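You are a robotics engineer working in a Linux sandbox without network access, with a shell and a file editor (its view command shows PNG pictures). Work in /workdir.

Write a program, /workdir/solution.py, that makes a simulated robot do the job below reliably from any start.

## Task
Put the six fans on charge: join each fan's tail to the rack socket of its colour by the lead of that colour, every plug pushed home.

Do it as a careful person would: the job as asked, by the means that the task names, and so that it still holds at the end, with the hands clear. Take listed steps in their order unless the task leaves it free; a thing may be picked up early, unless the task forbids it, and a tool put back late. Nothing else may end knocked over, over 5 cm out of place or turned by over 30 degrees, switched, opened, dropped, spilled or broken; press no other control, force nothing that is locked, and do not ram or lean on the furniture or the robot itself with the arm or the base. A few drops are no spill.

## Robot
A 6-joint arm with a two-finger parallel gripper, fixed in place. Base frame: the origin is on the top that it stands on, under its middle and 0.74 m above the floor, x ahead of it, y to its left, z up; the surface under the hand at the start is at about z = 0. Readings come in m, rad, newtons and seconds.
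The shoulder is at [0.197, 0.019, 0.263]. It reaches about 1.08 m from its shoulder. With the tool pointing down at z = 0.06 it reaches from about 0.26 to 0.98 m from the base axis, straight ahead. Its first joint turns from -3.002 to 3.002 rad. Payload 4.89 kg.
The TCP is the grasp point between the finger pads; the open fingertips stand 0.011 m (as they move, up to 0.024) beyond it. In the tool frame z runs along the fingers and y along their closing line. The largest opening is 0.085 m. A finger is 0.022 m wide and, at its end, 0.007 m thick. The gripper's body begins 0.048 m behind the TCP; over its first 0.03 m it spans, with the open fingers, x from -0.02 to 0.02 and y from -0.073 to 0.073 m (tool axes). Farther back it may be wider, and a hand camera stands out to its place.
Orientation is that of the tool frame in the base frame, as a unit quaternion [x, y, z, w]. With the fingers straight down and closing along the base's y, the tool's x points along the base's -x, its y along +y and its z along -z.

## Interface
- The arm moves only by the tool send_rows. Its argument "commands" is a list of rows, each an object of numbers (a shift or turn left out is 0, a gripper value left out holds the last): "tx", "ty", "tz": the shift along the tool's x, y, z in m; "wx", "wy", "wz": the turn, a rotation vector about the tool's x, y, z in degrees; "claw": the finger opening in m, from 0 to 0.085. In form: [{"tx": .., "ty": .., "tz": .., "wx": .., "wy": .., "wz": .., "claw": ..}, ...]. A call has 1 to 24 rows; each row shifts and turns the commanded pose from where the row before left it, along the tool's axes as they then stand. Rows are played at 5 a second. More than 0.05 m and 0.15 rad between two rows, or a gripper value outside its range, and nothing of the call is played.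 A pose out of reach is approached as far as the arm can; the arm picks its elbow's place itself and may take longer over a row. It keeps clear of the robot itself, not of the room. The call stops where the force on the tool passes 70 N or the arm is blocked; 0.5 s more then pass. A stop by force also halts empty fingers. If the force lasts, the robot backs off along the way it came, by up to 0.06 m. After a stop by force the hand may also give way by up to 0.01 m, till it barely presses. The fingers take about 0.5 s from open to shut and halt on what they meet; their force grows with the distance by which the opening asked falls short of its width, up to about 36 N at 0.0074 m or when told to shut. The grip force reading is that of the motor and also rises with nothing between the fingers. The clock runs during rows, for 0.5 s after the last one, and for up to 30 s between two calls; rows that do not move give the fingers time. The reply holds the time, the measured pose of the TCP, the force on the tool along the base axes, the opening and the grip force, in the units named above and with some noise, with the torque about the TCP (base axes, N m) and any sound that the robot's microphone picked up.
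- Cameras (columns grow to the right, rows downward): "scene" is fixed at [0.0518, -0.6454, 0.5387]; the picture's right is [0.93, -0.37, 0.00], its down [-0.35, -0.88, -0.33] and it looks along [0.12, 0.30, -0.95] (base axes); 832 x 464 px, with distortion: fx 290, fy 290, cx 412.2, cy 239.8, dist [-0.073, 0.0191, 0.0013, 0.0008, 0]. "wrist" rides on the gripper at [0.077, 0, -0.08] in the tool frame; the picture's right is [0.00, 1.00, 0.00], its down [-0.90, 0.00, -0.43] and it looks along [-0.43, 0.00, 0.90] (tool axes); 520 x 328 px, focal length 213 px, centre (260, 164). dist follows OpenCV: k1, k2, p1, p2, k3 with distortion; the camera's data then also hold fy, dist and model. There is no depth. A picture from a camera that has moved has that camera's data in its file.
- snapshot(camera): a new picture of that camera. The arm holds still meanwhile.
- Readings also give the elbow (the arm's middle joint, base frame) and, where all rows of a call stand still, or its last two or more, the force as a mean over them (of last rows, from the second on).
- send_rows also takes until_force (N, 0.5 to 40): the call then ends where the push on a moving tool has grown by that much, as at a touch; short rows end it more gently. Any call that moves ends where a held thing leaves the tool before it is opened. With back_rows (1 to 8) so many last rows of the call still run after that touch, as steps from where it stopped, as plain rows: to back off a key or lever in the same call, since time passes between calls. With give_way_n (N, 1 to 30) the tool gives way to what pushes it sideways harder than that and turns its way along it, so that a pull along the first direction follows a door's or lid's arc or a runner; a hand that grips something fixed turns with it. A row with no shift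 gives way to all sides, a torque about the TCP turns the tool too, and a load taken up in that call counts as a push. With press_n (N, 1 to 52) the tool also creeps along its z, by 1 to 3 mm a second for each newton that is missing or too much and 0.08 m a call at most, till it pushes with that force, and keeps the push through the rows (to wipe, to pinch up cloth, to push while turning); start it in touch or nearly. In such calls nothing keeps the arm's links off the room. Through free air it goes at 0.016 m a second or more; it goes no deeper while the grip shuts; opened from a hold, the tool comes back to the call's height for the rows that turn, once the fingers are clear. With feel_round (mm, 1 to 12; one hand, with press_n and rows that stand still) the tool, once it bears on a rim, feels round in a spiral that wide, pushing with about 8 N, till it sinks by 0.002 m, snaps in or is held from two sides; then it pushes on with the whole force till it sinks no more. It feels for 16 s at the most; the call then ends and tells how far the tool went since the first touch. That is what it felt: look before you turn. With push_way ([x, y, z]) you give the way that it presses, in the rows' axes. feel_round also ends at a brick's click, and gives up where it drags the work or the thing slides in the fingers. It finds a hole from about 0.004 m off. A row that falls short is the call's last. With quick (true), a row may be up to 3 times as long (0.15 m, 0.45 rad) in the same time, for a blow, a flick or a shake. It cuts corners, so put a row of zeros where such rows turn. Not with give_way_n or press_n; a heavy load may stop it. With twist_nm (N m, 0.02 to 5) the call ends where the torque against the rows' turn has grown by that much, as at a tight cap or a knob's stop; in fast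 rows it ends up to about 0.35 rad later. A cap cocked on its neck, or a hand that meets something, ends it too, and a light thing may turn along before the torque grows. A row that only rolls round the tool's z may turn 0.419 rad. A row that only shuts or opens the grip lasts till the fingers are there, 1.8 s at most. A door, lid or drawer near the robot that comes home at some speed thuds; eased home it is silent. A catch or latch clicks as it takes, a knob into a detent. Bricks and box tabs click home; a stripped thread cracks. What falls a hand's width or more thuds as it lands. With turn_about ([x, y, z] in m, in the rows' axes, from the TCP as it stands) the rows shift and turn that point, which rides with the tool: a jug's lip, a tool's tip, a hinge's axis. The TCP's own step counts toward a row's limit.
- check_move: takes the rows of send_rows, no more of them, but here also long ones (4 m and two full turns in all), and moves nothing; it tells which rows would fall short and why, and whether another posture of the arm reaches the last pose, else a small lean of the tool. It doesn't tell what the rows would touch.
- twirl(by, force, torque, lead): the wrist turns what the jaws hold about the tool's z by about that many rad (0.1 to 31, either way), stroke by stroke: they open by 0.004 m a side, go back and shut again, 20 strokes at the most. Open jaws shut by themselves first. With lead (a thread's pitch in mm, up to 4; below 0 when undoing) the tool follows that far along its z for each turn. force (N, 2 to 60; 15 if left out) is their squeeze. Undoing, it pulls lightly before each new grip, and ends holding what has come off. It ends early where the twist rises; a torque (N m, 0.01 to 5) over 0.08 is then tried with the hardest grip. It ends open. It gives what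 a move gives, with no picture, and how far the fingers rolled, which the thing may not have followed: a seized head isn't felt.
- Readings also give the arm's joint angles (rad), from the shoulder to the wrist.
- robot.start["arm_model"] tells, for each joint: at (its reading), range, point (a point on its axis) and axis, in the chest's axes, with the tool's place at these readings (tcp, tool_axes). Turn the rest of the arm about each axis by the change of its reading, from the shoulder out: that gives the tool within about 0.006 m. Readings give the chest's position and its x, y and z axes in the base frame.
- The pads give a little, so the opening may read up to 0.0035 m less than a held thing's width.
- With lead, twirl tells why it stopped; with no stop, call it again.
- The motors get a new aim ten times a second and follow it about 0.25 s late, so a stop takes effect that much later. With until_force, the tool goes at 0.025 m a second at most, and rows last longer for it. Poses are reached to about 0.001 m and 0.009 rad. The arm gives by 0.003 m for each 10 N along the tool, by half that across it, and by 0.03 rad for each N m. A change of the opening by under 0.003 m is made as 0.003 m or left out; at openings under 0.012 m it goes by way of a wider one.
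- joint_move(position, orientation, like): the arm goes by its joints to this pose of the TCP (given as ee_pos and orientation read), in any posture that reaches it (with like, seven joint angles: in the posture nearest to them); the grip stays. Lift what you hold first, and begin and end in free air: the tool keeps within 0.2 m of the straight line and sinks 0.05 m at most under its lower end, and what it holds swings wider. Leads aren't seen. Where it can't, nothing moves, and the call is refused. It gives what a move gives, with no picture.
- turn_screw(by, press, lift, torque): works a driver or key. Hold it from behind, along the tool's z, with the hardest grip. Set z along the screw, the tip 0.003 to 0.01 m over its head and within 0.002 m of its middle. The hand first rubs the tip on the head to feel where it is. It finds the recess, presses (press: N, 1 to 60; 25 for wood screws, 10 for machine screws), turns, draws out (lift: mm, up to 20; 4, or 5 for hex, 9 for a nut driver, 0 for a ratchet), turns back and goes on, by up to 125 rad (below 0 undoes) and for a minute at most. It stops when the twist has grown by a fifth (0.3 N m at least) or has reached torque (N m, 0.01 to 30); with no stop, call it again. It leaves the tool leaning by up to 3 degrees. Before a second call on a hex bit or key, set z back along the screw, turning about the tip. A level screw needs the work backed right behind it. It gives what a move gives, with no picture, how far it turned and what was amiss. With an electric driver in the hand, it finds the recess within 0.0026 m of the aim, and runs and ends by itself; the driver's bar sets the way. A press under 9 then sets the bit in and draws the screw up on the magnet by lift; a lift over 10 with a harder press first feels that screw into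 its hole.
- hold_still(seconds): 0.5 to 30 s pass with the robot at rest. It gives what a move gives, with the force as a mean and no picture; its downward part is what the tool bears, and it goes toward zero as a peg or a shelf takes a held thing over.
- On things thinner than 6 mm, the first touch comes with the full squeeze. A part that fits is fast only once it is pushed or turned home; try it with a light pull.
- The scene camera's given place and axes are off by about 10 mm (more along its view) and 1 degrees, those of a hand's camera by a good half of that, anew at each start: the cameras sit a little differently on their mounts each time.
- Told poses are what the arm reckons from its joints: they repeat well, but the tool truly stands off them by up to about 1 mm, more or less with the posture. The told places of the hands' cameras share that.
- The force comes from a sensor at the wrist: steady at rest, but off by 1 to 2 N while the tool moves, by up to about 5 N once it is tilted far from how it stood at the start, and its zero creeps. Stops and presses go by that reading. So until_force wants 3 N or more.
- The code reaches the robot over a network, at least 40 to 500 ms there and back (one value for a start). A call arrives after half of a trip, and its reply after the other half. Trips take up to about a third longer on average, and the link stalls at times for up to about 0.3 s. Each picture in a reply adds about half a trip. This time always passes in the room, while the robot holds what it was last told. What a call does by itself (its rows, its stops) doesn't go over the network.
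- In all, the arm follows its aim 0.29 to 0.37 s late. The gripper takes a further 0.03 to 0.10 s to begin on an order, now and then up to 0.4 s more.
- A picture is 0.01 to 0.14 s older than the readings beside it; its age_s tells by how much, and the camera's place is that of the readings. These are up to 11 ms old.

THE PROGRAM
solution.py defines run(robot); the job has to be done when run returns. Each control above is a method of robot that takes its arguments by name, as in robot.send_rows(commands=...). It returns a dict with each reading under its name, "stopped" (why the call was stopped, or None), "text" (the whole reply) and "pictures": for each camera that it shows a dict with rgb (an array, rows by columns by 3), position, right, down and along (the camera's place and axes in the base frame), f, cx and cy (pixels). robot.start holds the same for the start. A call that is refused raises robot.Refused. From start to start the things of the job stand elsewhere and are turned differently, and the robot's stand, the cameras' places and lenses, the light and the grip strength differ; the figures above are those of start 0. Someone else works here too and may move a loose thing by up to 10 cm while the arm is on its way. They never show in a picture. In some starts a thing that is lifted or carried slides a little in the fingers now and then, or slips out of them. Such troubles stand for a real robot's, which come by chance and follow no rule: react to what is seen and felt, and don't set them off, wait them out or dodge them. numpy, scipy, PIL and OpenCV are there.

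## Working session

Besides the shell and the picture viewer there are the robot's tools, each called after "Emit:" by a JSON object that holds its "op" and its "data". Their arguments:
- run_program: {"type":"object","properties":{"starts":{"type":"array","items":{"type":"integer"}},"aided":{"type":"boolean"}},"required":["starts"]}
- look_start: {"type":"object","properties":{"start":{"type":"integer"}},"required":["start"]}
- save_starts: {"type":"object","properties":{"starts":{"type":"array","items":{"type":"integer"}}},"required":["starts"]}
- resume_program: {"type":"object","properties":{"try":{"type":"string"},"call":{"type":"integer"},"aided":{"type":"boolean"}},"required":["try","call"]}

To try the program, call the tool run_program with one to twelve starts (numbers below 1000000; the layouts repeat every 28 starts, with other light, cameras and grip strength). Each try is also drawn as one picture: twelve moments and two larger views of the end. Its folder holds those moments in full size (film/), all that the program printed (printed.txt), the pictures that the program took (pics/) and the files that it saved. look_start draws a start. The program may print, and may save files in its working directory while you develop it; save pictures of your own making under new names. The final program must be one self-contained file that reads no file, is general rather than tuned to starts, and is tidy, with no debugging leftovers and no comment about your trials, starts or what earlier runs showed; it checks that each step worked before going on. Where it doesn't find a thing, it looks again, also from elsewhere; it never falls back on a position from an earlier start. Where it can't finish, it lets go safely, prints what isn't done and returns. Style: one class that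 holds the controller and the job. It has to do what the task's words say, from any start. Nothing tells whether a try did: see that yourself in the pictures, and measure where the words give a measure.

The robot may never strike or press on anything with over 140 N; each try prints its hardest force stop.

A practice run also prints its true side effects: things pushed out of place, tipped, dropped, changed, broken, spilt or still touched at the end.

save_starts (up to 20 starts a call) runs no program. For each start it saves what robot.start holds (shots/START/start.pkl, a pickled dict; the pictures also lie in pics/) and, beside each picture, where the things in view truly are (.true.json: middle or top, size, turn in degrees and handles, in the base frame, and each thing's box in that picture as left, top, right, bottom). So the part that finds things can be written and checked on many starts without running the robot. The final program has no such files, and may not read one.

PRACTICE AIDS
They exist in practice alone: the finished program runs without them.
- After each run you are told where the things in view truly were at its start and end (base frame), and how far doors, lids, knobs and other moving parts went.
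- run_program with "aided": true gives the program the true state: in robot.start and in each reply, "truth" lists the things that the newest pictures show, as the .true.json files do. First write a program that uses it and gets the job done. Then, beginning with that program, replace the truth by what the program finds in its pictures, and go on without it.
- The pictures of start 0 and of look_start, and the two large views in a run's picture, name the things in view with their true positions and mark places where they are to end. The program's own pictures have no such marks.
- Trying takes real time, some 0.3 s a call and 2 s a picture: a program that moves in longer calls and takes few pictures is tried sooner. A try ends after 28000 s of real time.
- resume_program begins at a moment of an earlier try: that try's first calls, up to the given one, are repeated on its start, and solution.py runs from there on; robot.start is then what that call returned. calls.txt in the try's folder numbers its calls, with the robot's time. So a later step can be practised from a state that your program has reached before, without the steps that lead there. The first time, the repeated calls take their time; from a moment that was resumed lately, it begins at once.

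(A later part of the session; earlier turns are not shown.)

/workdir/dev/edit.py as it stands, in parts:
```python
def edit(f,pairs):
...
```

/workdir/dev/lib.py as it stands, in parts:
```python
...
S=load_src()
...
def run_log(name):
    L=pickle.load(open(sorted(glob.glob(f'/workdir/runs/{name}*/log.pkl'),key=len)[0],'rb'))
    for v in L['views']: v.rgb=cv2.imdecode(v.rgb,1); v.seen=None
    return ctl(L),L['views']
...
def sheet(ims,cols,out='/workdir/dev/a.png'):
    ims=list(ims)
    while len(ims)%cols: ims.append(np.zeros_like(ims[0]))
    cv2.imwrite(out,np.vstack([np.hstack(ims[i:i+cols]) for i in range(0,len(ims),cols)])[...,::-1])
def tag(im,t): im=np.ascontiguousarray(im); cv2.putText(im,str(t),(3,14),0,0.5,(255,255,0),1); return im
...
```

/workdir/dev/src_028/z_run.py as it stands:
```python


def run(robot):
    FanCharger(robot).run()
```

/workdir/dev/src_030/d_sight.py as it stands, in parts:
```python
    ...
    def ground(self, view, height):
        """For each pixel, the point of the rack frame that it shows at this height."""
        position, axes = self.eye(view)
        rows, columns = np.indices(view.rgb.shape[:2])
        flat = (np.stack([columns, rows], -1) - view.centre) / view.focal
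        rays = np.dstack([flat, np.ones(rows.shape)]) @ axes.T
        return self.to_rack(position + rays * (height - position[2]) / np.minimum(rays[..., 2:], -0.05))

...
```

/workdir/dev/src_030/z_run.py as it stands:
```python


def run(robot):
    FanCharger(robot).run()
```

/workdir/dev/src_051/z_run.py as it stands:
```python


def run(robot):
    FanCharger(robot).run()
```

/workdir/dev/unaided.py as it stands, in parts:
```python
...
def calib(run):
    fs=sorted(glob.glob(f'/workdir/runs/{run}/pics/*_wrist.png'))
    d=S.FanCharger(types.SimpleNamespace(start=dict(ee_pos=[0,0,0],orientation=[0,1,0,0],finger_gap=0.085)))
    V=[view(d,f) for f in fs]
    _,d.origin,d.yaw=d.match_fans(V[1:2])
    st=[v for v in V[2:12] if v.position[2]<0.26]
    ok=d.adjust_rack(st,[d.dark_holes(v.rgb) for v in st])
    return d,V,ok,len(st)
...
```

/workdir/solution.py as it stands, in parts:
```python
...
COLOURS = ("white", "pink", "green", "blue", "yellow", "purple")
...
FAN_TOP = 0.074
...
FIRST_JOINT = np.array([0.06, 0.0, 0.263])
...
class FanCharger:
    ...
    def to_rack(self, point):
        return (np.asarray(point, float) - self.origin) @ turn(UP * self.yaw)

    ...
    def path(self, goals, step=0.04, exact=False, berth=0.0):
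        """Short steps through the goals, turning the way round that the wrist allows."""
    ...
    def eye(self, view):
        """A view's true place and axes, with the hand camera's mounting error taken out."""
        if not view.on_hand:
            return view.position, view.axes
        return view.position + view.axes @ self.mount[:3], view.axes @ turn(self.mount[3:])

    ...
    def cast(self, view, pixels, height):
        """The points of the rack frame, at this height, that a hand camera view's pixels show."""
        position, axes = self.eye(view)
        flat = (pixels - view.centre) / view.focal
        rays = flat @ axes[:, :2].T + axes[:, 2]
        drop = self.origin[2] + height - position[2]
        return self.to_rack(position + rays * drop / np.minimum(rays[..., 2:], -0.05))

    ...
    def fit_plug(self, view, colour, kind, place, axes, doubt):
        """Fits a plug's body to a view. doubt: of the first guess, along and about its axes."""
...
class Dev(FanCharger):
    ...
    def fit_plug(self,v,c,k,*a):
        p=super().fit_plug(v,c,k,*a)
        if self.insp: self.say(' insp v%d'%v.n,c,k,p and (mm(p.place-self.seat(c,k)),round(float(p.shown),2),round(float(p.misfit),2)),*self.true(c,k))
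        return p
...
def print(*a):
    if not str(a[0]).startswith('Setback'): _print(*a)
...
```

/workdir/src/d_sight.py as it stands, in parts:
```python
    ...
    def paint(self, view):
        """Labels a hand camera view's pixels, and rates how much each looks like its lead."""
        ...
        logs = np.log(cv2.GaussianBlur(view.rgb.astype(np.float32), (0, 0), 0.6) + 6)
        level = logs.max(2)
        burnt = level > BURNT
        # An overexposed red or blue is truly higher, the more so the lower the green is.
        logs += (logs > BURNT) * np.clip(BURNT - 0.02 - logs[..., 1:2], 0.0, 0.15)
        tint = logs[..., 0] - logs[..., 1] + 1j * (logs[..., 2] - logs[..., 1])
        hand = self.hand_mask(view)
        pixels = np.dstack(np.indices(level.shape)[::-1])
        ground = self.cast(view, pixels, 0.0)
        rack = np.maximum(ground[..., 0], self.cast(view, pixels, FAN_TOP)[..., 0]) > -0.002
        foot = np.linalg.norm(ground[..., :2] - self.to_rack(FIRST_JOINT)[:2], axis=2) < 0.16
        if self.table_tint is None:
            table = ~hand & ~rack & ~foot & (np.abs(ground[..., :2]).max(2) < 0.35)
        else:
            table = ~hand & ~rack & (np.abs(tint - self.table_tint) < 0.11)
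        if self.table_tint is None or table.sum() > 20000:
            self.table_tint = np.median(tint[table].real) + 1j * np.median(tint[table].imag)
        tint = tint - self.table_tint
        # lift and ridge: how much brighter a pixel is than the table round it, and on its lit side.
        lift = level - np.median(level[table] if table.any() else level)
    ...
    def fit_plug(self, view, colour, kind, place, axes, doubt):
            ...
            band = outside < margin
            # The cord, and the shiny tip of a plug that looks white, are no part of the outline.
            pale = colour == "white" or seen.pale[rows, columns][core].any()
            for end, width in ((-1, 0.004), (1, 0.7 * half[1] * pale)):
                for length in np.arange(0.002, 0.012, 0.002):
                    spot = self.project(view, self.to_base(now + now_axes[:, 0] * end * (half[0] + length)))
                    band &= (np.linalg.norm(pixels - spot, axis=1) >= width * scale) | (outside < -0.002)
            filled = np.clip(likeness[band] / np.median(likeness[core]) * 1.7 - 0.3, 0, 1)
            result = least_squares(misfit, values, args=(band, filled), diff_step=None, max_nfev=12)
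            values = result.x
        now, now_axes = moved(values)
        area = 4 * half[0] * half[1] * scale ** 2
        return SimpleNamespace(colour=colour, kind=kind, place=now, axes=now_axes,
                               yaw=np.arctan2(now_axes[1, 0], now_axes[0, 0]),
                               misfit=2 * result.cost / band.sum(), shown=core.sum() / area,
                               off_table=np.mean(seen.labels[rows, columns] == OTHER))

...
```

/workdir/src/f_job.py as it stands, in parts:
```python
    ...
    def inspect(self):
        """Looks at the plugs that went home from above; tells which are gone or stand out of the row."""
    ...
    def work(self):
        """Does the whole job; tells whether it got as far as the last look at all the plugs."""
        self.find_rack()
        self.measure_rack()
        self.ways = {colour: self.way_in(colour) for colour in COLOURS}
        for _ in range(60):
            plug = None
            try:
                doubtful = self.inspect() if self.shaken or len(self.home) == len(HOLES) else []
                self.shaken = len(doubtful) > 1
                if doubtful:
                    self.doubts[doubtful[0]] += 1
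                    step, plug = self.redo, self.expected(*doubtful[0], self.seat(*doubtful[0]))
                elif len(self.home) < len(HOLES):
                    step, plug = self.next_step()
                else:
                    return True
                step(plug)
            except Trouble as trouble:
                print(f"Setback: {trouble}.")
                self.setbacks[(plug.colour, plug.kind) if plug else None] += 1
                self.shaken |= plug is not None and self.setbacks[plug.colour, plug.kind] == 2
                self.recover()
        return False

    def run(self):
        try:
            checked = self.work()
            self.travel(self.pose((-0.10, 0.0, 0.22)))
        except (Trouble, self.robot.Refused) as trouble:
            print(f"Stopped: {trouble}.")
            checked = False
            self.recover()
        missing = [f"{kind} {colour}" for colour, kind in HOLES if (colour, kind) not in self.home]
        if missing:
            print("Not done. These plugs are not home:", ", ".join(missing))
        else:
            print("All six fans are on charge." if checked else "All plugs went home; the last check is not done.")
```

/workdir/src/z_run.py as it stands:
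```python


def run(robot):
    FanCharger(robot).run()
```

View /workdir/dev/a.png

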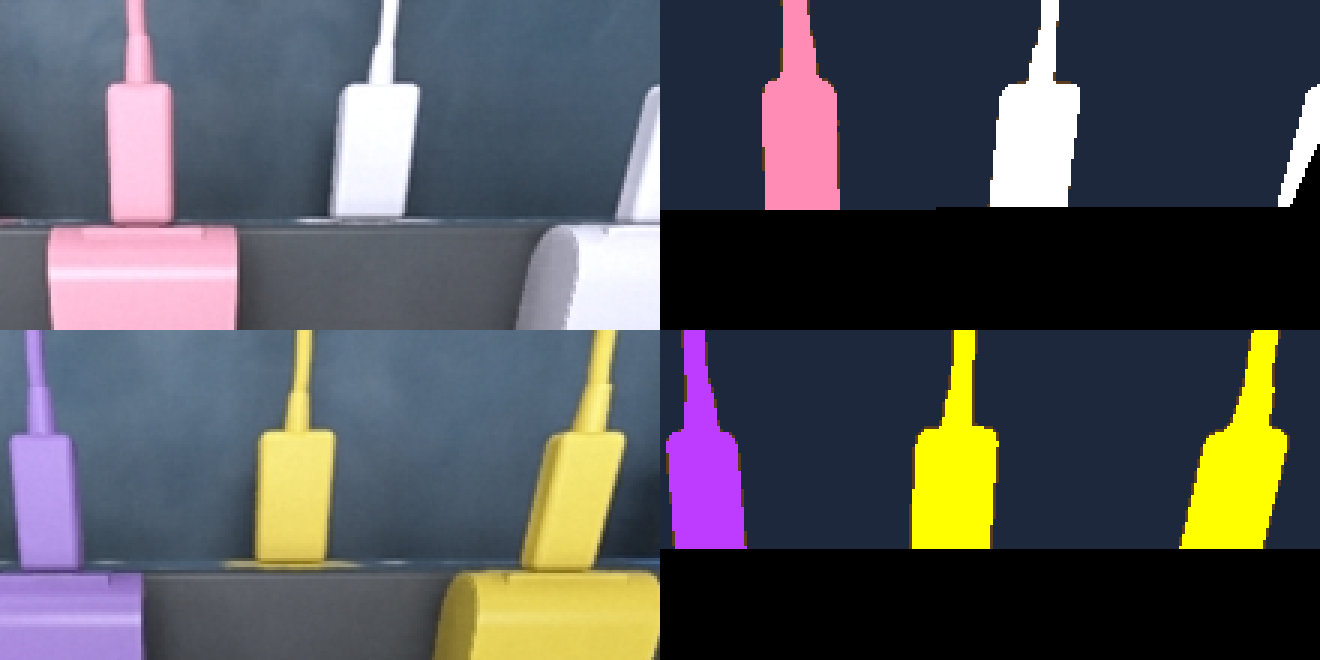

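```bash
cd /workdir; cat > /tmp/e.py <<'EOF'
import sys; sys.path.insert(0,'/workdir/dev')
from edit import edit
edit('src/d_sight.py',[
("""        ground = self.cast(view, pixels, 0.0)
        rack = np.maximum(ground[..., 0], self.cast(view, pixels, FAN_TOP)[..., 0]) > -0.002
        foot = np.linalg.norm(ground[..., :2] - self.to_rack(FIRST_JOINT)[:2], axis=2) < 0.16
""","""        ground, top = self.cast(view, pixels, 0.0), self.cast(view, pixels, FAN_TOP)
        rack = np.maximum(ground[..., 0], top[..., 0]) > -0.002
        plug_row = (top[..., 0] > -0.04) & (np.abs(top[..., 1]) < 0.34)
        foot = ~plug_row & (np.linalg.norm(ground[..., :2] - self.to_rack(FIRST_JOINT)[:2], axis=2) < 0.16)
"""),
("result = least_squares(misfit, values, args=(band, filled), diff_step=None, max_nfev=12)","result = least_squares(misfit, values, args=(band, filled), max_nfev=12)"),
])
edit('src/f_job.py',[
("            except Trouble as trouble:\n                print(f\"Setback","            except (Trouble, ValueError, self.robot.Refused) as trouble:\n                print(f\"Setback"),
("        except (Trouble, self.robot.Refused) as trouble:\n            print(f\"Stopped","        except (Trouble, ValueError, self.robot.Refused) as trouble:\n            print(f\"Stopped"),
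])
EOF
python3 /tmp/e.py; bash dev/build.sh; awk 'length>120{print FILENAME": "FNR": "length}' solution.py; wc -l solution.py; python3 - <<'EOF'
import ast,re,collections
s=open('/workdir/solution.py').read(); t=ast.parse(s)
words=collections.Counter(re.findall(r'\w+',s))
for n in ast.walk(t):
    if isinstance(n,(ast.FunctionDef,ast.ClassDef)) and words[n.name]<2: print('unused def',n.name)
    if isinstance(n,ast.Name) and isinstance(n.ctx,ast.Store) and words[n.id]<2: print('unused',n.id)
    if isinstance(n,ast.alias) and words[n.asname or n.name]<2: print('unused import',n.name)
for f in ast.walk(t):
    if isinstance(f,ast.FunctionDef):
        st={n.id for n in ast.walk(f) if isinstance(n,ast.Name) and isinstance(n.ctx,ast.Store)}|{a.arg for a in f.args.args}
        ld={n.id for n in ast.walk(f) if isinstance(n,ast.Name) and isinstance(n.ctx,ast.Load)}
        if st-ld-{'_','self'}: print(f.name,st-ld-{'_','self'})
print([l for l in s.splitlines() if re.search(r'truth|open\(|pickle|start \d|trial|debug',l)])
EOF
cd dev; cat > /tmp/g.py <<'EOF'
import sys; sys.path.insert(0,'/workdir/dev')
from lib import *
for r in ('057_start3171','057_start3087','051_start3031','057_start3159'):
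    d,V=run_log(r)
    for v in V[8:14]: d.paint(v)
    it=iter(V[-3:]); d.look=lambda:next(it); d.fold=lambda f:None; d.travel=lambda *a,**k:True; d.home=set(S.HOLES)
    f=d.fit_plug; o=[]
    d.fit_plug=lambda *a:(o.append(f(*a)),o[-1])[1]
    print(r,d.inspect(),[round(float(p.shown),2) for p in o[:4]])
EOF
python3 /tmp/g.py; cat unaided.py
```

```text
1369 solution.py
unused def __init__
[]
057_start3171 [] [1.18, 1.32, 1.21, 1.06]
057_start3087 [] [1.14, 1.2, 1.22, 1.09]
051_start3031 [] [1.12, 1.21, 1.2, 1.07]
057_start3159 [] [1.12, 1.21, 1.22, 1.1]
"""Rebuilds the controller's calibration from an unaided run's pictures."""
from lib import *
import os
def view(d,f):
    j=json.load(open(f[:-4]+'.json')); j['rgb']=cv2.imread(f)[...,::-1].copy()
    return d.as_view(j,'wrist' in f)
def calib(run):
    fs=sorted(glob.glob(f'/workdir/runs/{run}/pics/*_wrist.png'))
    d=S.FanCharger(types.SimpleNamespace(start=dict(ee_pos=[0,0,0],orientation=[0,1,0,0],finger_gap=0.085)))
    V=[view(d,f) for f in fs]
    _,d.origin,d.yaw=d.match_fans(V[1:2])
    st=[v for v in V[2:12] if v.position[2]<0.26]
    ok=d.adjust_rack(st,[d.dark_holes(v.rgb) for v in st])
    return d,V,ok,len(st)
if __name__=='__main__':
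    for r in sys.argv[1:]:
        d,V,ok,n=calib(r); out=[]
        for v,pair in zip(V[-3:],(S.COLOURS[:2],S.COLOURS[2:4],S.COLOURS[4:])):
            for c in pair:
                for k in S.BODY:
                    seat=d.seat(c,k); p=d.fit_plug(v,c,k,seat,np.eye(3),(0.004,0.0005,0.0005,0.01,0.01,0.01))
                    out.append(round(float((p.place-seat)[0]*1e3),1))
        print(r,ok,n,np.round(d.mount*1e3,1),out,'cam x',[round(float(d.to_rack(d.eye(v)[0])[0]*1e3),1) for v in V[-3:]])
        if r.endswith('2001'):
            print(d.origin,d.yaw,{k:np.round((h-S.HOLES[k])*1e3,1).tolist() for k,h in d.holes.items()})
            print('press tcp',d.to_rack([0.2254,-0.2762,0.042]),'expected',d.seat('purple','large')[0]-0.0145-0.011)
```

Emit:
{"op": "run_program", "data": {"starts": [4004,4006,4009,4013,4015,4016,4017,4019,4022,4027,4028,4030]}}

```text
start 4004: the program ran to its end; ended at 571 s after 382 calls; force stops 0; side effects: none; picture: runs/058_start4004/film.png
truly, at the start (base frame, m): white lead middle [0.19, -0.413, 0.002]; small white plug middle [0.26, -0.376, 0.004], turned -81.0 degrees; large white plug middle [0.268, -0.428, 0.005], turned -81.0 degrees; pink lead middle [0.153, -0.26, 0.002]; small pink plug middle [0.228, -0.234, 0.004], turned -90.0 degrees; large pink plug middle [0.227, -0.287, 0.005], turned -90.0 degrees; green lead middle [0.174, -0.566, 0.002]; small green plug middle [0.253, -0.561, 0.004], turned -105.0 degrees; large green plug middle [0.239, -0.612, 0.005], turned -105.0 degrees; blue lead middle [0.185, -0.498, 0.002]; small blue plug middle [0.257, -0.467, 0.004], turned -86.0 degrees; large blue plug middle [0.261, -0.52, 0.005], turned -86.0 degrees; yellow lead middle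 [0.158, -0.871, 0.002]; small yellow plug middle [0.231, -0.841, 0.004], turned -86.0 degrees; large yellow plug middle [0.234, -0.894, 0.005], turned -86.0 degrees; purple lead middle [0.122, -0.734, 0.002]
truly, at the end (base frame, m): white lead middle [0.226, -0.253, 0.027]; small white plug middle [0.298, -0.23, 0.06], turned -89.0 degrees; large white plug middle [0.297, -0.283, 0.027], turned -89.0 degrees; pink lead middle [0.227, -0.364, 0.028]; small pink plug middle [0.299, -0.34, 0.06], turned -89.0 degrees; large pink plug middle [0.299, -0.393, 0.026], turned -89.0 degrees; green lead middle [0.229, -0.474, 0.028]; small green plug middle [0.3, -0.45, 0.06], turned -89.0 degrees; large green plug middle [0.3, -0.503, 0.027], turned -89.0 degrees; blue lead middle [0.229, -0.584, 0.03]; small blue plug middle [0.301, -0.56, 0.06], turned -89.0 degrees; large blue plug middle [0.301, -0.613, 0.026], turned -89.0 degrees; yellow lead middle [0.231, -0.694, 0.03]; small yellow plug middle [0.303, -0.67, 0.061], turned -89.0 degrees; large yellow plug middle [0.302, -0.723, 0.027], turned -89.0 degrees; purple lead middle [0.232, -0.803, 0.029]
All six fans are on charge.

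start 4006: the program ran to its end; ended at 633 s after 430 calls; force stops 0; side effects: none; picture: runs/058_start4006/film.png
truly, at the start (base frame, m): white lead middle [0.697, -0.15, 0.004]; small white plug middle [0.749, -0.21, 0.004], turned -157.0 degrees; large white plug middle [0.701, -0.228, 0.005], turned -156.0 degrees; pink lead middle [0.856, -0.169, 0.002]; small pink plug middle [0.889, -0.241, 0.004], turned -174.0 degrees; large pink plug middle [0.836, -0.245, 0.005], turned -174.0 degrees; green lead middle [0.505, -0.128, 0.002]; small green plug middle [0.551, -0.192, 0.004], turned -163.0 degrees; large green plug middle [0.5, -0.207, 0.005], turned -163.0 degrees; blue lead middle [0.643, -0.18, 0.002]; small blue plug middle [0.648, -0.259, 0.004], turned 165.0 degrees; large blue plug middle [0.598, -0.244, 0.005], turned 164.0 degrees; yellow lead middle [0.267, -0.122, 0.002]; small yellow plug middle [0.311, -0.188, 0.004], turned -166.0 degrees; large yellow plug middle [0.259, -0.201, 0.005], turned -166.0 degrees; purple lead middle [0.414, -0.113, 0.002]
truly, at the end (base frame, m): white lead middle [0.811, -0.223, 0.028]; small white plug middle [0.833, -0.295, 0.06], turned 179.0 degrees; large white plug middle [0.78, -0.294, 0.027], turned 180.0 degrees; pink lead middle [0.701, -0.222, 0.029]; small pink plug middle [0.723, -0.294, 0.06], turned 179.0 degrees; large pink plug middle [0.67, -0.293, 0.026], turned 180.0 degrees; green lead middle [0.591, -0.221, 0.027]; small green plug middle [0.613, -0.293, 0.06], turned 179.0 degrees; large green plug middle [0.559, -0.291, 0.027], turned -179.0 degrees; blue lead middle [0.48, -0.22, 0.029]; small blue plug middle [0.503, -0.292, 0.06], turned 179.0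 degrees; large blue plug middle [0.449, -0.291, 0.026], turned -180.0 degrees; yellow lead middle [0.373, -0.221, 0.025]; small yellow plug middle [0.393, -0.29, 0.061], turned 179.0 degrees; large yellow plug middle [0.34, -0.29, 0.026], turned 180.0 degrees; purple lead middle [0.261, -0.219, 0.025]
All six fans are on charge.

start 4009: the program ran to its end; ended at 563 s after 389 calls; force stops 0; side effects: none; picture: runs/058_start4009/film.png
truly, at the start (base frame, m): white lead middle [0.304, 0.41, 0.003]; small white plug middle [0.226, 0.394, 0.004], turned 82.0 degrees; large white plug middle [0.234, 0.447, 0.005], turned 82.0 degrees; pink lead middle [0.3, 0.339, 0.002]; small pink plug middle [0.25, 0.277, 0.004], turned 122.0 degrees; large pink plug middle [0.223, 0.323, 0.005], turned 122.0 degrees; green lead middle [0.262, 0.647, 0.002]; small green plug middle [0.21, 0.587, 0.004], turned 121.0 degrees; large green plug middle [0.184, 0.633, 0.005], turned 121.0 degrees; blue lead middle [0.249, 0.453, 0.002]; small blue plug middle [0.17, 0.457, 0.004], turned 68.0 degrees; large blue plug middle [0.19, 0.506, 0.005], turned 68.0 degrees; yellow lead middle [0.231, 0.842, 0.002]; small yellow plug middle [0.16, 0.807, 0.004], turned 98.0 degrees; large yellow plug middle [0.153, 0.86, 0.005], turned 98.0 degrees; purple lead middle [0.238, 0.714, 0.002]
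truly, at the end (base frame, m): white lead middle [0.184, 0.261, 0.029]; small white plug middle [0.113, 0.239, 0.06], turned 90.0 degrees; large white plug middle [0.113, 0.292, 0.027], turned 90.0 degrees; pink lead middle [0.184, 0.372, 0.029]; small pink plug middle [0.112, 0.349, 0.061], turned 90.0 degrees; large pink plug middle [0.113, 0.402, 0.027], turned 91.0 degrees; green lead middle [0.183, 0.481, 0.028]; small green plug middle [0.111, 0.459, 0.06], turned 90.0 degrees; large green plug middle [0.112, 0.512, 0.027], turned 90.0 degrees; blue lead middle [0.182, 0.592, 0.029]; small blue plug middle [0.11, 0.569, 0.06], turned 90.0 degrees; large blue plug middle [0.111, 0.622, 0.027], turned 90.0 degrees; yellow lead middle [0.181, 0.702, 0.027]; small yellow plug middle [0.11, 0.679, 0.06], turned 90.0 degrees; large yellow plug middle [0.11, 0.732, 0.027], turned 92.0 degrees; purple lead middle [0.181, 0.812, 0.029]
All six fans are on charge.

start 4013: the program ran to its end; ended at 627 s after 379 calls; force stops 0; side effects: none; picture: runs/058_start4013/film.png
truly, at the start (base frame, m): white lead middle [0.114, -0.4, 0.002]; small white plug middle [0.188, -0.371, 0.004], turned -88.0 degrees; large white plug middle [0.189, -0.424, 0.005], turned -88.0 degrees; pink lead middle [0.164, -0.224, 0.002]; small pink plug middle [0.242, -0.21, 0.004], turned -99.0 degrees; large pink plug middle [0.233, -0.262, 0.005], turned -99.0 degrees; green lead middle [0.15, -0.598, 0.002]; small green plug middle [0.229, -0.594, 0.004], turned -105.0 degrees; large green plug middle [0.215, -0.644, 0.005], turned -105.0 degrees; blue lead middle [0.128, -0.526, 0.002]; small blue plug middle [0.2, -0.492, 0.004], turned -84.0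 degrees; large blue plug middle [0.205, -0.545, 0.005], turned -84.0 degrees; yellow lead middle [0.135, -0.802, 0.002]; small yellow plug middle [0.214, -0.809, 0.004], turned -114.0 degrees; large yellow plug middle [0.191, -0.858, 0.005], turned -114.0 degrees; purple lead middle [0.172, -0.735, 0.002]
truly, at the end (base frame, m): white lead middle [0.228, -0.251, 0.027]; small white plug middle [0.299, -0.229, 0.06], turned -90.0 degrees; large white plug middle [0.298, -0.282, 0.026], turned -89.0 degrees; pink lead middle [0.227, -0.361, 0.028]; small pink plug middle [0.299, -0.339, 0.06], turned -90.0 degrees; large pink plug middle [0.298, -0.392, 0.026], turned -90.0 degrees; green lead middle [0.227, -0.471, 0.027]; small green plug middle [0.298, -0.449, 0.06], turned -90.0 degrees; large green plug middle [0.297, -0.502, 0.027], turned -90.0 degrees; blue lead middle [0.226, -0.581, 0.028]; small blue plug middle [0.298, -0.559, 0.06], turned -90.0 degrees; large blue plug middle [0.297, -0.612, 0.026], turned -90.0 degrees; yellow lead middle [0.225, -0.691, 0.029]; small yellow plug middle [0.298, -0.669, 0.061], turned -90.0 degrees; large yellow plug middle [0.296, -0.722, 0.027], turned -90.0 degrees; purple lead middle [0.225, -0.801, 0.03]
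All six fans are on charge.

start 4015: the program ran to its end; ended at 537 s after 382 calls; force stops 0; side effects: none; picture: runs/058_start4015/film.png
truly, at the start (base frame, m): white lead middle [0.164, 0.385, 0.002]; small white plug middle [0.097, 0.426, 0.004], turned 39.0 degrees; large white plug middle [0.138, 0.459, 0.005], turned 39.0 degrees; pink lead middle [0.074, 0.265, 0.002]; small pink plug middle [0.009, 0.31, 0.004], turned 36.0 degrees; large pink plug middle [0.052, 0.341, 0.005], turned 36.0 degrees; green lead middle [0.321, 0.499, 0.002]; small green plug middle [0.258, 0.547, 0.004], turned 33.0 degrees; large green plug middle [0.303, 0.576, 0.005], turned 33.0 degrees; blue lead middle [0.25, 0.467, 0.002]; small blue plug middle [0.172, 0.48, 0.004], turned 61.0 degrees; large blue plug middle [0.198, 0.526, 0.005], turned 61.0 degrees; yellow lead middle [0.469, 0.663, 0.002]; small yellow plug middle [0.401, 0.703, 0.004], turned 40.0 degrees; large yellow plug middle [0.442, 0.737, 0.005], turned 40.0 degrees; purple lead middle [0.423, 0.615, 0.002]
truly, at the end (base frame, m): white lead middle [0.081, 0.377, 0.03]; small white plug middle [0.013, 0.41, 0.06], turned 47.0 degrees; large white plug middle [0.05, 0.448, 0.026], turned 47.0 degrees; pink lead middle [0.156, 0.457, 0.027]; small pink plug middle [0.089, 0.49, 0.06], turned 47.0 degrees; large pink plug middle [0.126, 0.528, 0.027], turned 47.0 degrees; green lead middle [0.232, 0.536, 0.03]; small green plug middle [0.164, 0.57, 0.06], turned 47.0 degrees; large green plug middle [0.201, 0.608, 0.026], turned 47.0 degrees; blue lead middle [0.308, 0.617, 0.028]; small blue plug middle [0.24, 0.65, 0.06], turned 47.0 degrees; large blue plug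 middle [0.277, 0.688, 0.027], turned 47.0 degrees; yellow lead middle [0.384, 0.697, 0.03]; small yellow plug middle [0.316, 0.73, 0.061], turned 46.0 degrees; large yellow plug middle [0.353, 0.768, 0.026], turned 47.0 degrees; purple lead middle [0.46, 0.776, 0.03]
All six fans are on charge.

start 4016: the program ran to its end; ended at 661 s after 378 calls; force stops 0; side effects: none; picture: runs/058_start4016/film.png
truly, at the start (base frame, m): white lead middle [0.353, -0.158, 0.002]; small white plug middle [0.402, -0.096, 0.004], turned -57.0 degrees; large white plug middle [0.431, -0.141, 0.005], turned -57.0 degrees; pink lead middle [0.291, -0.021, 0.002]; small pink plug middle [0.342, 0.04, 0.004], turned -59.0 degrees; large pink plug middle [0.369, -0.005, 0.005], turned -58.0 degrees; green lead middle [0.546, -0.289, 0.002]; small green plug middle [0.601, -0.232, 0.004], turned -63.0 degrees; large green plug middle [0.624, -0.28, 0.005], turned -63.0 degrees; blue lead middle [0.476, -0.227, 0.002]; small blue plug middle [0.51, -0.156, 0.004], turned -45.0 degrees; large blue plug middle [0.547, -0.194, 0.005], turned -45.0 degrees; yellow lead middle [0.705, -0.439, 0.002]; small yellow plug middle [0.738, -0.366, 0.004], turned -43.0 degrees; large yellow plug middle [0.776, -0.403, 0.005], turned -43.0 degrees; purple lead middle [0.576, -0.406, 0.002]
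truly, at the end (base frame, m): white lead middle [0.351, -0.035, 0.027]; small white plug middle [0.385, 0.031, 0.06], turned -45.0 degrees; large white plug middle [0.422, -0.007, 0.027], turned -44.0 degrees; pink lead middle [0.428, -0.113, 0.028]; small pink plug middle [0.463, -0.047, 0.06], turned -45.0 degrees; large pink plug middle [0.5, -0.085, 0.026], turned -45.0 degrees; green lead middle [0.506, -0.191, 0.027]; small green plug middle [0.541, -0.125, 0.06], turned -45.0 degrees; large green plug middle [0.578, -0.163, 0.027], turned -45.0 degrees; blue lead middle [0.584, -0.269, 0.027]; small blue plug middle [0.618, -0.203, 0.06], turned -45.0 degrees; large blue plug middle [0.656, -0.241, 0.026], turned -45.0 degrees; yellow lead middle [0.661, -0.347, 0.028]; small yellow plug middle [0.696, -0.28, 0.06], turned -45.0 degrees; large yellow plug middle [0.733, -0.318, 0.027], turned -45.0 degrees; purple lead middle [0.739, -0.425, 0.029]
All six fans are on charge.

start 4017: the program ran to its end; ended at 642 s after 394 calls; force stops 0; side effects: none; picture: runs/058_start4017/film.png
truly, at the start (base frame, m): white lead middle [0.7, -0.11, 0.003]; small white plug middle [0.719, -0.187, 0.004], turned 175.0 degrees; large white plug middle [0.667, -0.181, 0.005], turned 174.0 degrees; pink lead middle [0.82, -0.183, 0.002]; small pink plug middle [0.832, -0.261, 0.004], turned 170.0 degrees; large pink plug middle [0.78, -0.251, 0.005], turned 170.0 degrees; green lead middle [0.508, -0.155, 0.002]; small green plug middle [0.511, -0.234, 0.004], turned 163.0 degrees; large green plug middle [0.46, -0.218, 0.005], turned 163.0 degrees; blue lead middle [0.653, -0.188, 0.002]; small blue plug middle [0.682, -0.262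, 0.004], turned -178.0 degrees; large blue plug middle [0.629, -0.264, 0.005], turned -178.0 degrees; yellow lead middle [0.306, -0.091, 0.003]; small yellow plug middle [0.338, -0.164, 0.005], turned -176.0 degrees; large yellow plug middle [0.284, -0.167, 0.005], turned -175.0 degrees; purple lead middle [0.332, -0.147, 0.002]
truly, at the end (base frame, m): white lead middle [0.806, -0.218, 0.028]; small white plug middle [0.829, -0.29, 0.06], turned -179.0 degrees; large white plug middle [0.776, -0.29, 0.027], turned -179.0 degrees; pink lead middle [0.696, -0.221, 0.027]; small pink plug middle [0.719, -0.292, 0.06], turned -179.0 degrees; large pink plug middle [0.666, -0.292, 0.027], turned -179.0 degrees; green lead middle [0.586, -0.222, 0.027]; small green plug middle [0.609, -0.294, 0.06], turned -179.0 degrees; large green plug middle [0.556, -0.294, 0.027], turned -178.0 degrees; blue lead middle [0.475, -0.224, 0.028]; small blue plug middle [0.499, -0.295, 0.06], turned -179.0 degrees; large blue plug middle [0.446, -0.295, 0.026], turned -179.0 degrees; yellow lead middle [0.367, -0.228, 0.025]; small yellow plug middle [0.389, -0.296, 0.061], turned -179.0 degrees; large yellow plug middle [0.336, -0.297, 0.026], turned -179.0 degrees; purple lead middle [0.256, -0.227, 0.027]
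All six fans are on charge.

start 4019: the program ran to its end; ended at 514 s after 374 calls; force stops 0; side effects: none; picture: runs/058_start4019/film.png
truly, at the start (base frame, m): white lead middle [0.102, -0.462, 0.003]; small white plug middle [0.18, -0.445, 0.004], turned -96.0 degrees; large white plug middle [0.172, -0.498, 0.005], turned -97.0 degrees; pink lead middle [0.116, -0.265, 0.002]; small pink plug middle [0.194, -0.277, 0.004], turned -118.0 degrees; large pink plug middle [0.169, -0.324, 0.005], turned -118.0 degrees; green lead middle [0.136, -0.6, 0.002]; small green plug middle [0.206, -0.563, 0.004], turned -81.0 degrees; large green plug middle [0.213, -0.616, 0.005], turned -81.0 degrees; blue lead middle [0.175, -0.485, 0.003]; small blue plug middle [0.238, -0.432, 0.004], turned -86.0 degrees; large blue plug middle [0.241, -0.485, 0.005], turned -86.0 degrees; yellow lead middle [0.175, -0.863, 0.002]; small yellow plug middle [0.249, -0.834, 0.004], turned -88.0 degrees; large yellow plug middle [0.251, -0.887, 0.005], turned -88.0 degrees; purple lead middle [0.159, -0.695, 0.002]
truly, at the end (base frame, m): white lead middle [0.208, -0.247, 0.029]; small white plug middle [0.28, -0.223, 0.06], turned -89.0 degrees; large white plug middle [0.28, -0.277, 0.027], turned -89.0 degrees; pink lead middle [0.21, -0.358, 0.029]; small pink plug middle [0.282, -0.333, 0.06], turned -89.0 degrees; large pink plug middle [0.283, -0.386, 0.026], turned -89.0 degrees; green lead middle [0.214, -0.467, 0.028]; small green plug middle [0.285, -0.443, 0.06], turned -89.0 degrees; large green plug middle [0.285, -0.496, 0.027], turned -89.0 degrees; blue lead middle [0.223, -0.6, 0.03]; small blue plug middle [0.287, -0.553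, 0.06], turned -89.0 degrees; large blue plug middle [0.288, -0.606, 0.026], turned -89.0 degrees; yellow lead middle [0.218, -0.687, 0.029]; small yellow plug middle [0.29, -0.663, 0.061], turned -89.0 degrees; large yellow plug middle [0.29, -0.716, 0.027], turned -89.0 degrees; purple lead middle [0.22, -0.798, 0.029]
All six fans are on charge.

start 4022: the program ran to its end; ended at 590 s after 373 calls; force stops 0; side effects: none; picture: runs/058_start4022/film.png
truly, at the start (base frame, m): white lead middle [0.227, 0.373, 0.002]; small white plug middle [0.15, 0.395, 0.004], turned 55.0 degrees; large white plug middle [0.181, 0.438, 0.005], turned 55.0 degrees; pink lead middle [0.114, 0.313, 0.002]; small pink plug middle [0.038, 0.336, 0.004], turned 54.0 degrees; large pink plug middle [0.07, 0.378, 0.005], turned 54.0 degrees; green lead middle [0.293, 0.525, 0.002]; small green plug middle [0.236, 0.58, 0.004], turned 28.0 degrees; large green plug middle [0.283, 0.603, 0.005], turned 28.0 degrees; blue lead middle [0.269, 0.449, 0.002]; small blue plug middle [0.197, 0.487, 0.004], turned 48.0 degrees; large blue plug middle [0.236, 0.517, 0.005], turned 47.0 degrees; yellow lead middle [0.517, 0.752, 0.002]; small yellow plug middle [0.438, 0.763, 0.004], turned 63.0 degrees; large yellow plug middle [0.463, 0.81, 0.005], turned 63.0 degrees; purple lead middle [0.396, 0.644, 0.002]
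truly, at the end (base frame, m): white lead middle [0.054, 0.353, 0.028]; small white plug middle [-0.013, 0.386, 0.06], turned 46.0 degrees; large white plug middle [0.024, 0.424, 0.027], turned 46.0 degrees; pink lead middle [0.131, 0.432, 0.03]; small pink plug middle [0.063, 0.466, 0.06], turned 46.0 degrees; large pink plug middle [0.1, 0.504, 0.026], turned 46.0 degrees; green lead middle [0.207, 0.512, 0.028]; small green plug middle [0.139, 0.545, 0.06], turned 46.0 degrees; large green plug middle [0.177, 0.583, 0.027], turned 46.0 degrees; blue lead middle [0.283, 0.591, 0.028]; small blue plug middle [0.216, 0.624, 0.06], turned 46.0 degrees; large blue plug middle [0.253, 0.662, 0.026], turned 46.0 degrees; yellow lead middle [0.359, 0.67, 0.029]; small yellow plug middle [0.292, 0.704, 0.061], turned 46.0 degrees; large yellow plug middle [0.329, 0.741, 0.027], turned 46.0 degrees; purple lead middle [0.436, 0.749, 0.029]
All six fans are on charge.

start 4027: the program ran to its end; ended at 695 s after 381 calls; force stops 0; side effects: none; picture: runs/058_start4027/film.png
truly, at the start (base frame, m): white lead middle [0.292, 0.422, 0.002]; small white plug middle [0.223, 0.384, 0.004], turned 100.0 degrees; large white plug middle [0.214, 0.436, 0.005], turned 100.0 degrees; pink lead middle [0.298, 0.323, 0.002]; small pink plug middle [0.235, 0.275, 0.004], turned 108.0 degrees; large pink plug middle [0.219, 0.325, 0.005], turned 108.0 degrees; green lead middle [0.267, 0.601, 0.002]; small green plug middle [0.19, 0.582, 0.004], turned 85.0 degrees; large green plug middle [0.195, 0.634, 0.005], turned 85.0 degrees; blue lead middle [0.26, 0.525, 0.002]; small blue plug middle [0.187, 0.494, 0.004], turned 94.0 degrees; large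 blue plug middle [0.184, 0.547, 0.005], turned 94.0 degrees; yellow lead middle [0.305, 0.815, 0.002]; small yellow plug middle [0.237, 0.774, 0.004], turned 102.0 degrees; large yellow plug middle [0.227, 0.826, 0.005], turned 102.0 degrees; purple lead middle [0.238, 0.727, 0.002]
truly, at the end (base frame, m): white lead middle [0.181, 0.256, 0.027]; small white plug middle [0.109, 0.234, 0.06], turned 90.0 degrees; large white plug middle [0.111, 0.287, 0.027], turned 91.0 degrees; pink lead middle [0.182, 0.367, 0.029]; small pink plug middle [0.11, 0.344, 0.06], turned 90.0 degrees; large pink plug middle [0.111, 0.397, 0.026], turned 90.0 degrees; green lead middle [0.182, 0.476, 0.028]; small green plug middle [0.111, 0.454, 0.06], turned 90.0 degrees; large green plug middle [0.112, 0.507, 0.027], turned 90.0 degrees; blue lead middle [0.184, 0.586, 0.029]; small blue plug middle [0.111, 0.564, 0.06], turned 90.0 degrees; large blue plug middle [0.112, 0.617, 0.027], turned 90.0 degrees; yellow lead middle [0.184, 0.696, 0.029]; small yellow plug middle [0.112, 0.674, 0.061], turned 89.0 degrees; large yellow plug middle [0.113, 0.727, 0.027], turned 90.0 degrees; purple lead middle [0.185, 0.806, 0.03]
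All six fans are on charge.

start 4028: the program ran to its end; ended at 529 s after 368 calls; force stops 0; side effects: none; picture: runs/058_start4028/film.png
truly, at the start (base frame, m): white lead middle [0.144, -0.415, 0.002]; small white plug middle [0.212, -0.373, 0.004], turned -77.0 degrees; large white plug middle [0.223, -0.424, 0.005], turned -77.0 degrees; pink lead middle [0.158, -0.302, 0.002]; small pink plug middle [0.231, -0.271, 0.004], turned -86.0 degrees; large pink plug middle [0.234, -0.324, 0.005], turned -86.0 degrees; green lead middle [0.181, -0.585, 0.002]; small green plug middle [0.26, -0.574, 0.004], turned -101.0 degrees; large green plug middle [0.248, -0.626, 0.005], turned -101.0 degrees; blue lead middle [0.139, -0.527, 0.002]; small blue plug middle [0.198, -0.475, 0.004], turned -66.0 degrees; large blue plug middle [0.218, -0.524, 0.005], turned -69.0 degrees; yellow lead middle [0.184, -0.835, 0.002]; small yellow plug middle [0.247, -0.786, 0.004], turned -71.0 degrees; large yellow plug middle [0.263, -0.836, 0.005], turned -71.0 degrees; purple lead middle [0.122, -0.719, 0.002]
truly, at the end (base frame, m): white lead middle [0.222, -0.272, 0.027]; small white plug middle [0.293, -0.249, 0.06], turned -89.0 degrees; large white plug middle [0.294, -0.302, 0.026], turned -89.0 degrees; pink lead middle [0.224, -0.383, 0.029]; small pink plug middle [0.295, -0.359, 0.06], turned -89.0 degrees; large pink plug middle [0.296, -0.412, 0.026], turned -89.0 degrees; green lead middle [0.226, -0.493, 0.028]; small green plug middle [0.298, -0.469, 0.06], turned -89.0 degrees; large green plug middle [0.298, -0.522, 0.027], turned -89.0 degrees; blue lead middle [0.228, -0.603, 0.029]; small blue plug middle [0.3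, -0.579, 0.06], turned -89.0 degrees; large blue plug middle [0.3, -0.632, 0.026], turned -89.0 degrees; yellow lead middle [0.231, -0.713, 0.029]; small yellow plug middle [0.302, -0.689, 0.061], turned -89.0 degrees; large yellow plug middle [0.302, -0.742, 0.027], turned -88.0 degrees; purple lead middle [0.232, -0.823, 0.029]
All six fans are on charge.

start 4030: the program ran to its end; ended at 670 s after 409 calls; force stops 0; side effects: none; picture: runs/058_start4030/film.png
truly, at the start (base frame, m): white lead middle [0.754, -0.131, 0.002]; small white plug middle [0.75, -0.21, 0.004], turned 158.0 degrees; large white plug middle [0.701, -0.19, 0.005], turned 158.0 degrees; pink lead middle [0.83, -0.179, 0.002]; small pink plug middle [0.852, -0.255, 0.004], turned 178.0 degrees; large pink plug middle [0.799, -0.252, 0.005], turned 178.0 degrees; green lead middle [0.477, -0.135, 0.003]; small green plug middle [0.501, -0.209, 0.005], turned 179.0 degrees; large green plug middle [0.454, -0.21, 0.005], turned -178.0 degrees; blue lead middle [0.533, -0.155, 0.004]; small blue plug middle [0.597, -0.202, 0.004], turned -145.0 degrees; large blue plug middle [0.553, -0.231, 0.005], turned -145.0 degrees; yellow lead middle [0.314, -0.102, 0.002]; small yellow plug middle [0.328, -0.18, 0.004], turned 172.0 degrees; large yellow plug middle [0.276, -0.172, 0.005], turned 172.0 degrees; purple lead middle [0.391, -0.193, 0.002]
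truly, at the end (base frame, m): white lead middle [0.806, -0.226, 0.027]; small white plug middle [0.828, -0.298, 0.06], turned 180.0 degrees; large white plug middle [0.775, -0.297, 0.027], turned 180.0 degrees; pink lead middle [0.696, -0.225, 0.029]; small pink plug middle [0.718, -0.297, 0.06], turned 180.0 degrees; large pink plug middle [0.665, -0.296, 0.026], turned 180.0 degrees; green lead middle [0.588, -0.226, 0.026]; small green plug middle [0.608, -0.297, 0.06], turned 180.0 degrees; large green plug middle [0.555, -0.296, 0.027], turned 180.0 degrees; blue lead middle [0.475, -0.224, 0.03]; small blue plug middle [0.498, -0.296, 0.061], turned 180.0 degrees; large blue plug middle [0.445, -0.295, 0.027], turned 180.0 degrees; yellow lead middle [0.366, -0.224, 0.027]; small yellow plug middle [0.388, -0.295, 0.06], turned 180.0 degrees; large yellow plug middle [0.335, -0.294, 0.027], turned 180.0 degrees; purple lead middle [0.256, -0.223, 0.027]
All six fans are on charge.
```

```bash
cd /workdir; cat src/[a-y]_*.py src/z_run.py | cmp - solution.py && echo same; cp solution.py dev/solution_058.py; for r in runs/058*; do echo "$(basename $r): $(cat $r/printed.txt | tr '\n' ' ' | cut -c1-200)"; done; cd dev; cat > /tmp/pu.py <<'EOF'
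import sys; sys.path.insert(0,'/workdir/dev')
from lib import *
import unaided as U, os
ims=[]
for r in sorted(glob.glob(f'/workdir/runs/{sys.argv[1]}*')):
    r=os.path.basename(r); fs=sorted(glob.glob(f'/workdir/runs/{r}/pics/*_wrist.png'),key=lambda f:int(os.path.basename(f).split('_')[0]))
    ims.append(tag(cv2.resize(cv2.imread(fs[-1])[15:110,110:420,::-1],None,fx=1.45,fy=1.45,interpolation=cv2.INTER_CUBIC),r[-4:]))
    d,V,ok,n=U.calib(r); out=[]; Y=[]
    for v,pair in zip(V[-3:],(S.COLOURS[:2],S.COLOURS[2:4],S.COLOURS[4:])):
        for c in pair:
            for k in S.BODY:
                seat=d.seat(c,k); p=d.fit_plug(v,c,k,seat,np.eye(3),(0.004,0.0005,0.0005,0.01,0.01,0.01))
                out.append((p.place-seat)[0]*1e3)
    out=np.array(out); print(r,ok,'depth vs seat mm: min %.1f max %.1f | purple large %.1f small %.1f'%(out.min(),out.max(),*out[-2:]))
sheet(ims,3)
EOF
python3 /tmp/pu.py 058
```

```text
same
058_start4004: All six fans are on charge. 
058_start4006: All six fans are on charge. 
058_start4009: All six fans are on charge. 
058_start4013: All six fans are on charge. 
058_start4015: All six fans are on charge. 
058_start4016: All six fans are on charge. 
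058_start4017: All six fans are on charge. 
058_start4019: All six fans are on charge. 
058_start4022: All six fans are on charge. 
058_start4027: All six fans are on charge. 
058_start4028: All six fans are on charge. 
058_start4030: All six fans are on charge. 
058_start4004 True depth vs seat mm: min -1.3 max -0.2 | purple large -0.8 small -0.7
058_start4006 True depth vs seat mm: min -1.4 max -0.4 | purple large -1.4 small -0.9
058_start4009 True depth vs seat mm: min -1.4 max -0.5 | purple large -0.7 small -0.7
058_start4013 True depth vs seat mm: min -1.3 max -0.5 | purple large -1.0 small -0.9
058_start4015 True depth vs seat mm: min -1.2 max -0.4 | purple large -1.0 small -0.7
058_start4016 True depth vs seat mm: min -1.0 max 0.0 | purple large -0.9 small -0.7
058_start4017 True depth vs seat mm: min -1.4 max -0.5 | purple large -1.0 small -0.6
058_start4019 True depth vs seat mm: min -1.3 max -0.2 | purple large -0.9 small -0.7
058_start4022 True depth vs seat mm: min -1.3 max -0.4 | purple large -0.9 small -0.7
058_start4027 True depth vs seat mm: min -1.1 max -0.2 | purple large -0.5 small -0.4
058_start4028 True depth vs seat mm: min -1.4 max -0.3 | purple large -0.7 small -0.6
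058_start4030 True depth vs seat mm: min -0.9 max -0.1 | purple large -0.8 small -0.5
```

View /workdir/dev/a.png

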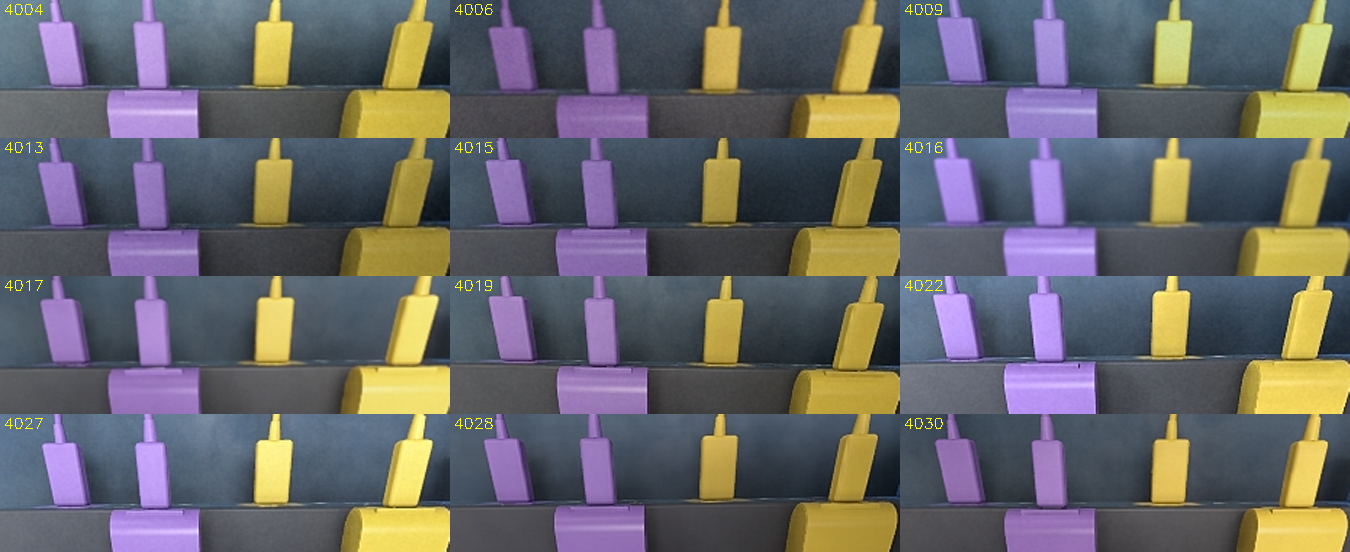

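```bash
cd /workdir && cmp solution.py dev/solution_058.py && echo same && python -c "import ast;t=ast.parse(open('solution.py').read());print([(type(n).__name__,n.name) for n in t.body if hasattr(n,'name')])" && wc -l solution.py && grep -nE "open\(|truth|imwrite|\.save\(|pickle" solution.py; ls
```

```text
same
[('FunctionDef', 'turn'), ('FunctionDef', 'wrap'), ('FunctionDef', 'grown'), ('FunctionDef', 'patches'), ('FunctionDef', 'heading'), ('FunctionDef', 'tool_axes'), ('FunctionDef', 'yaw_of'), ('ClassDef', 'Trouble'), ('ClassDef', 'FanCharger'), ('FunctionDef', 'run')]
1369 solution.py
__pycache__
dev
pics
runs
shots
solution.py
src
start0
```

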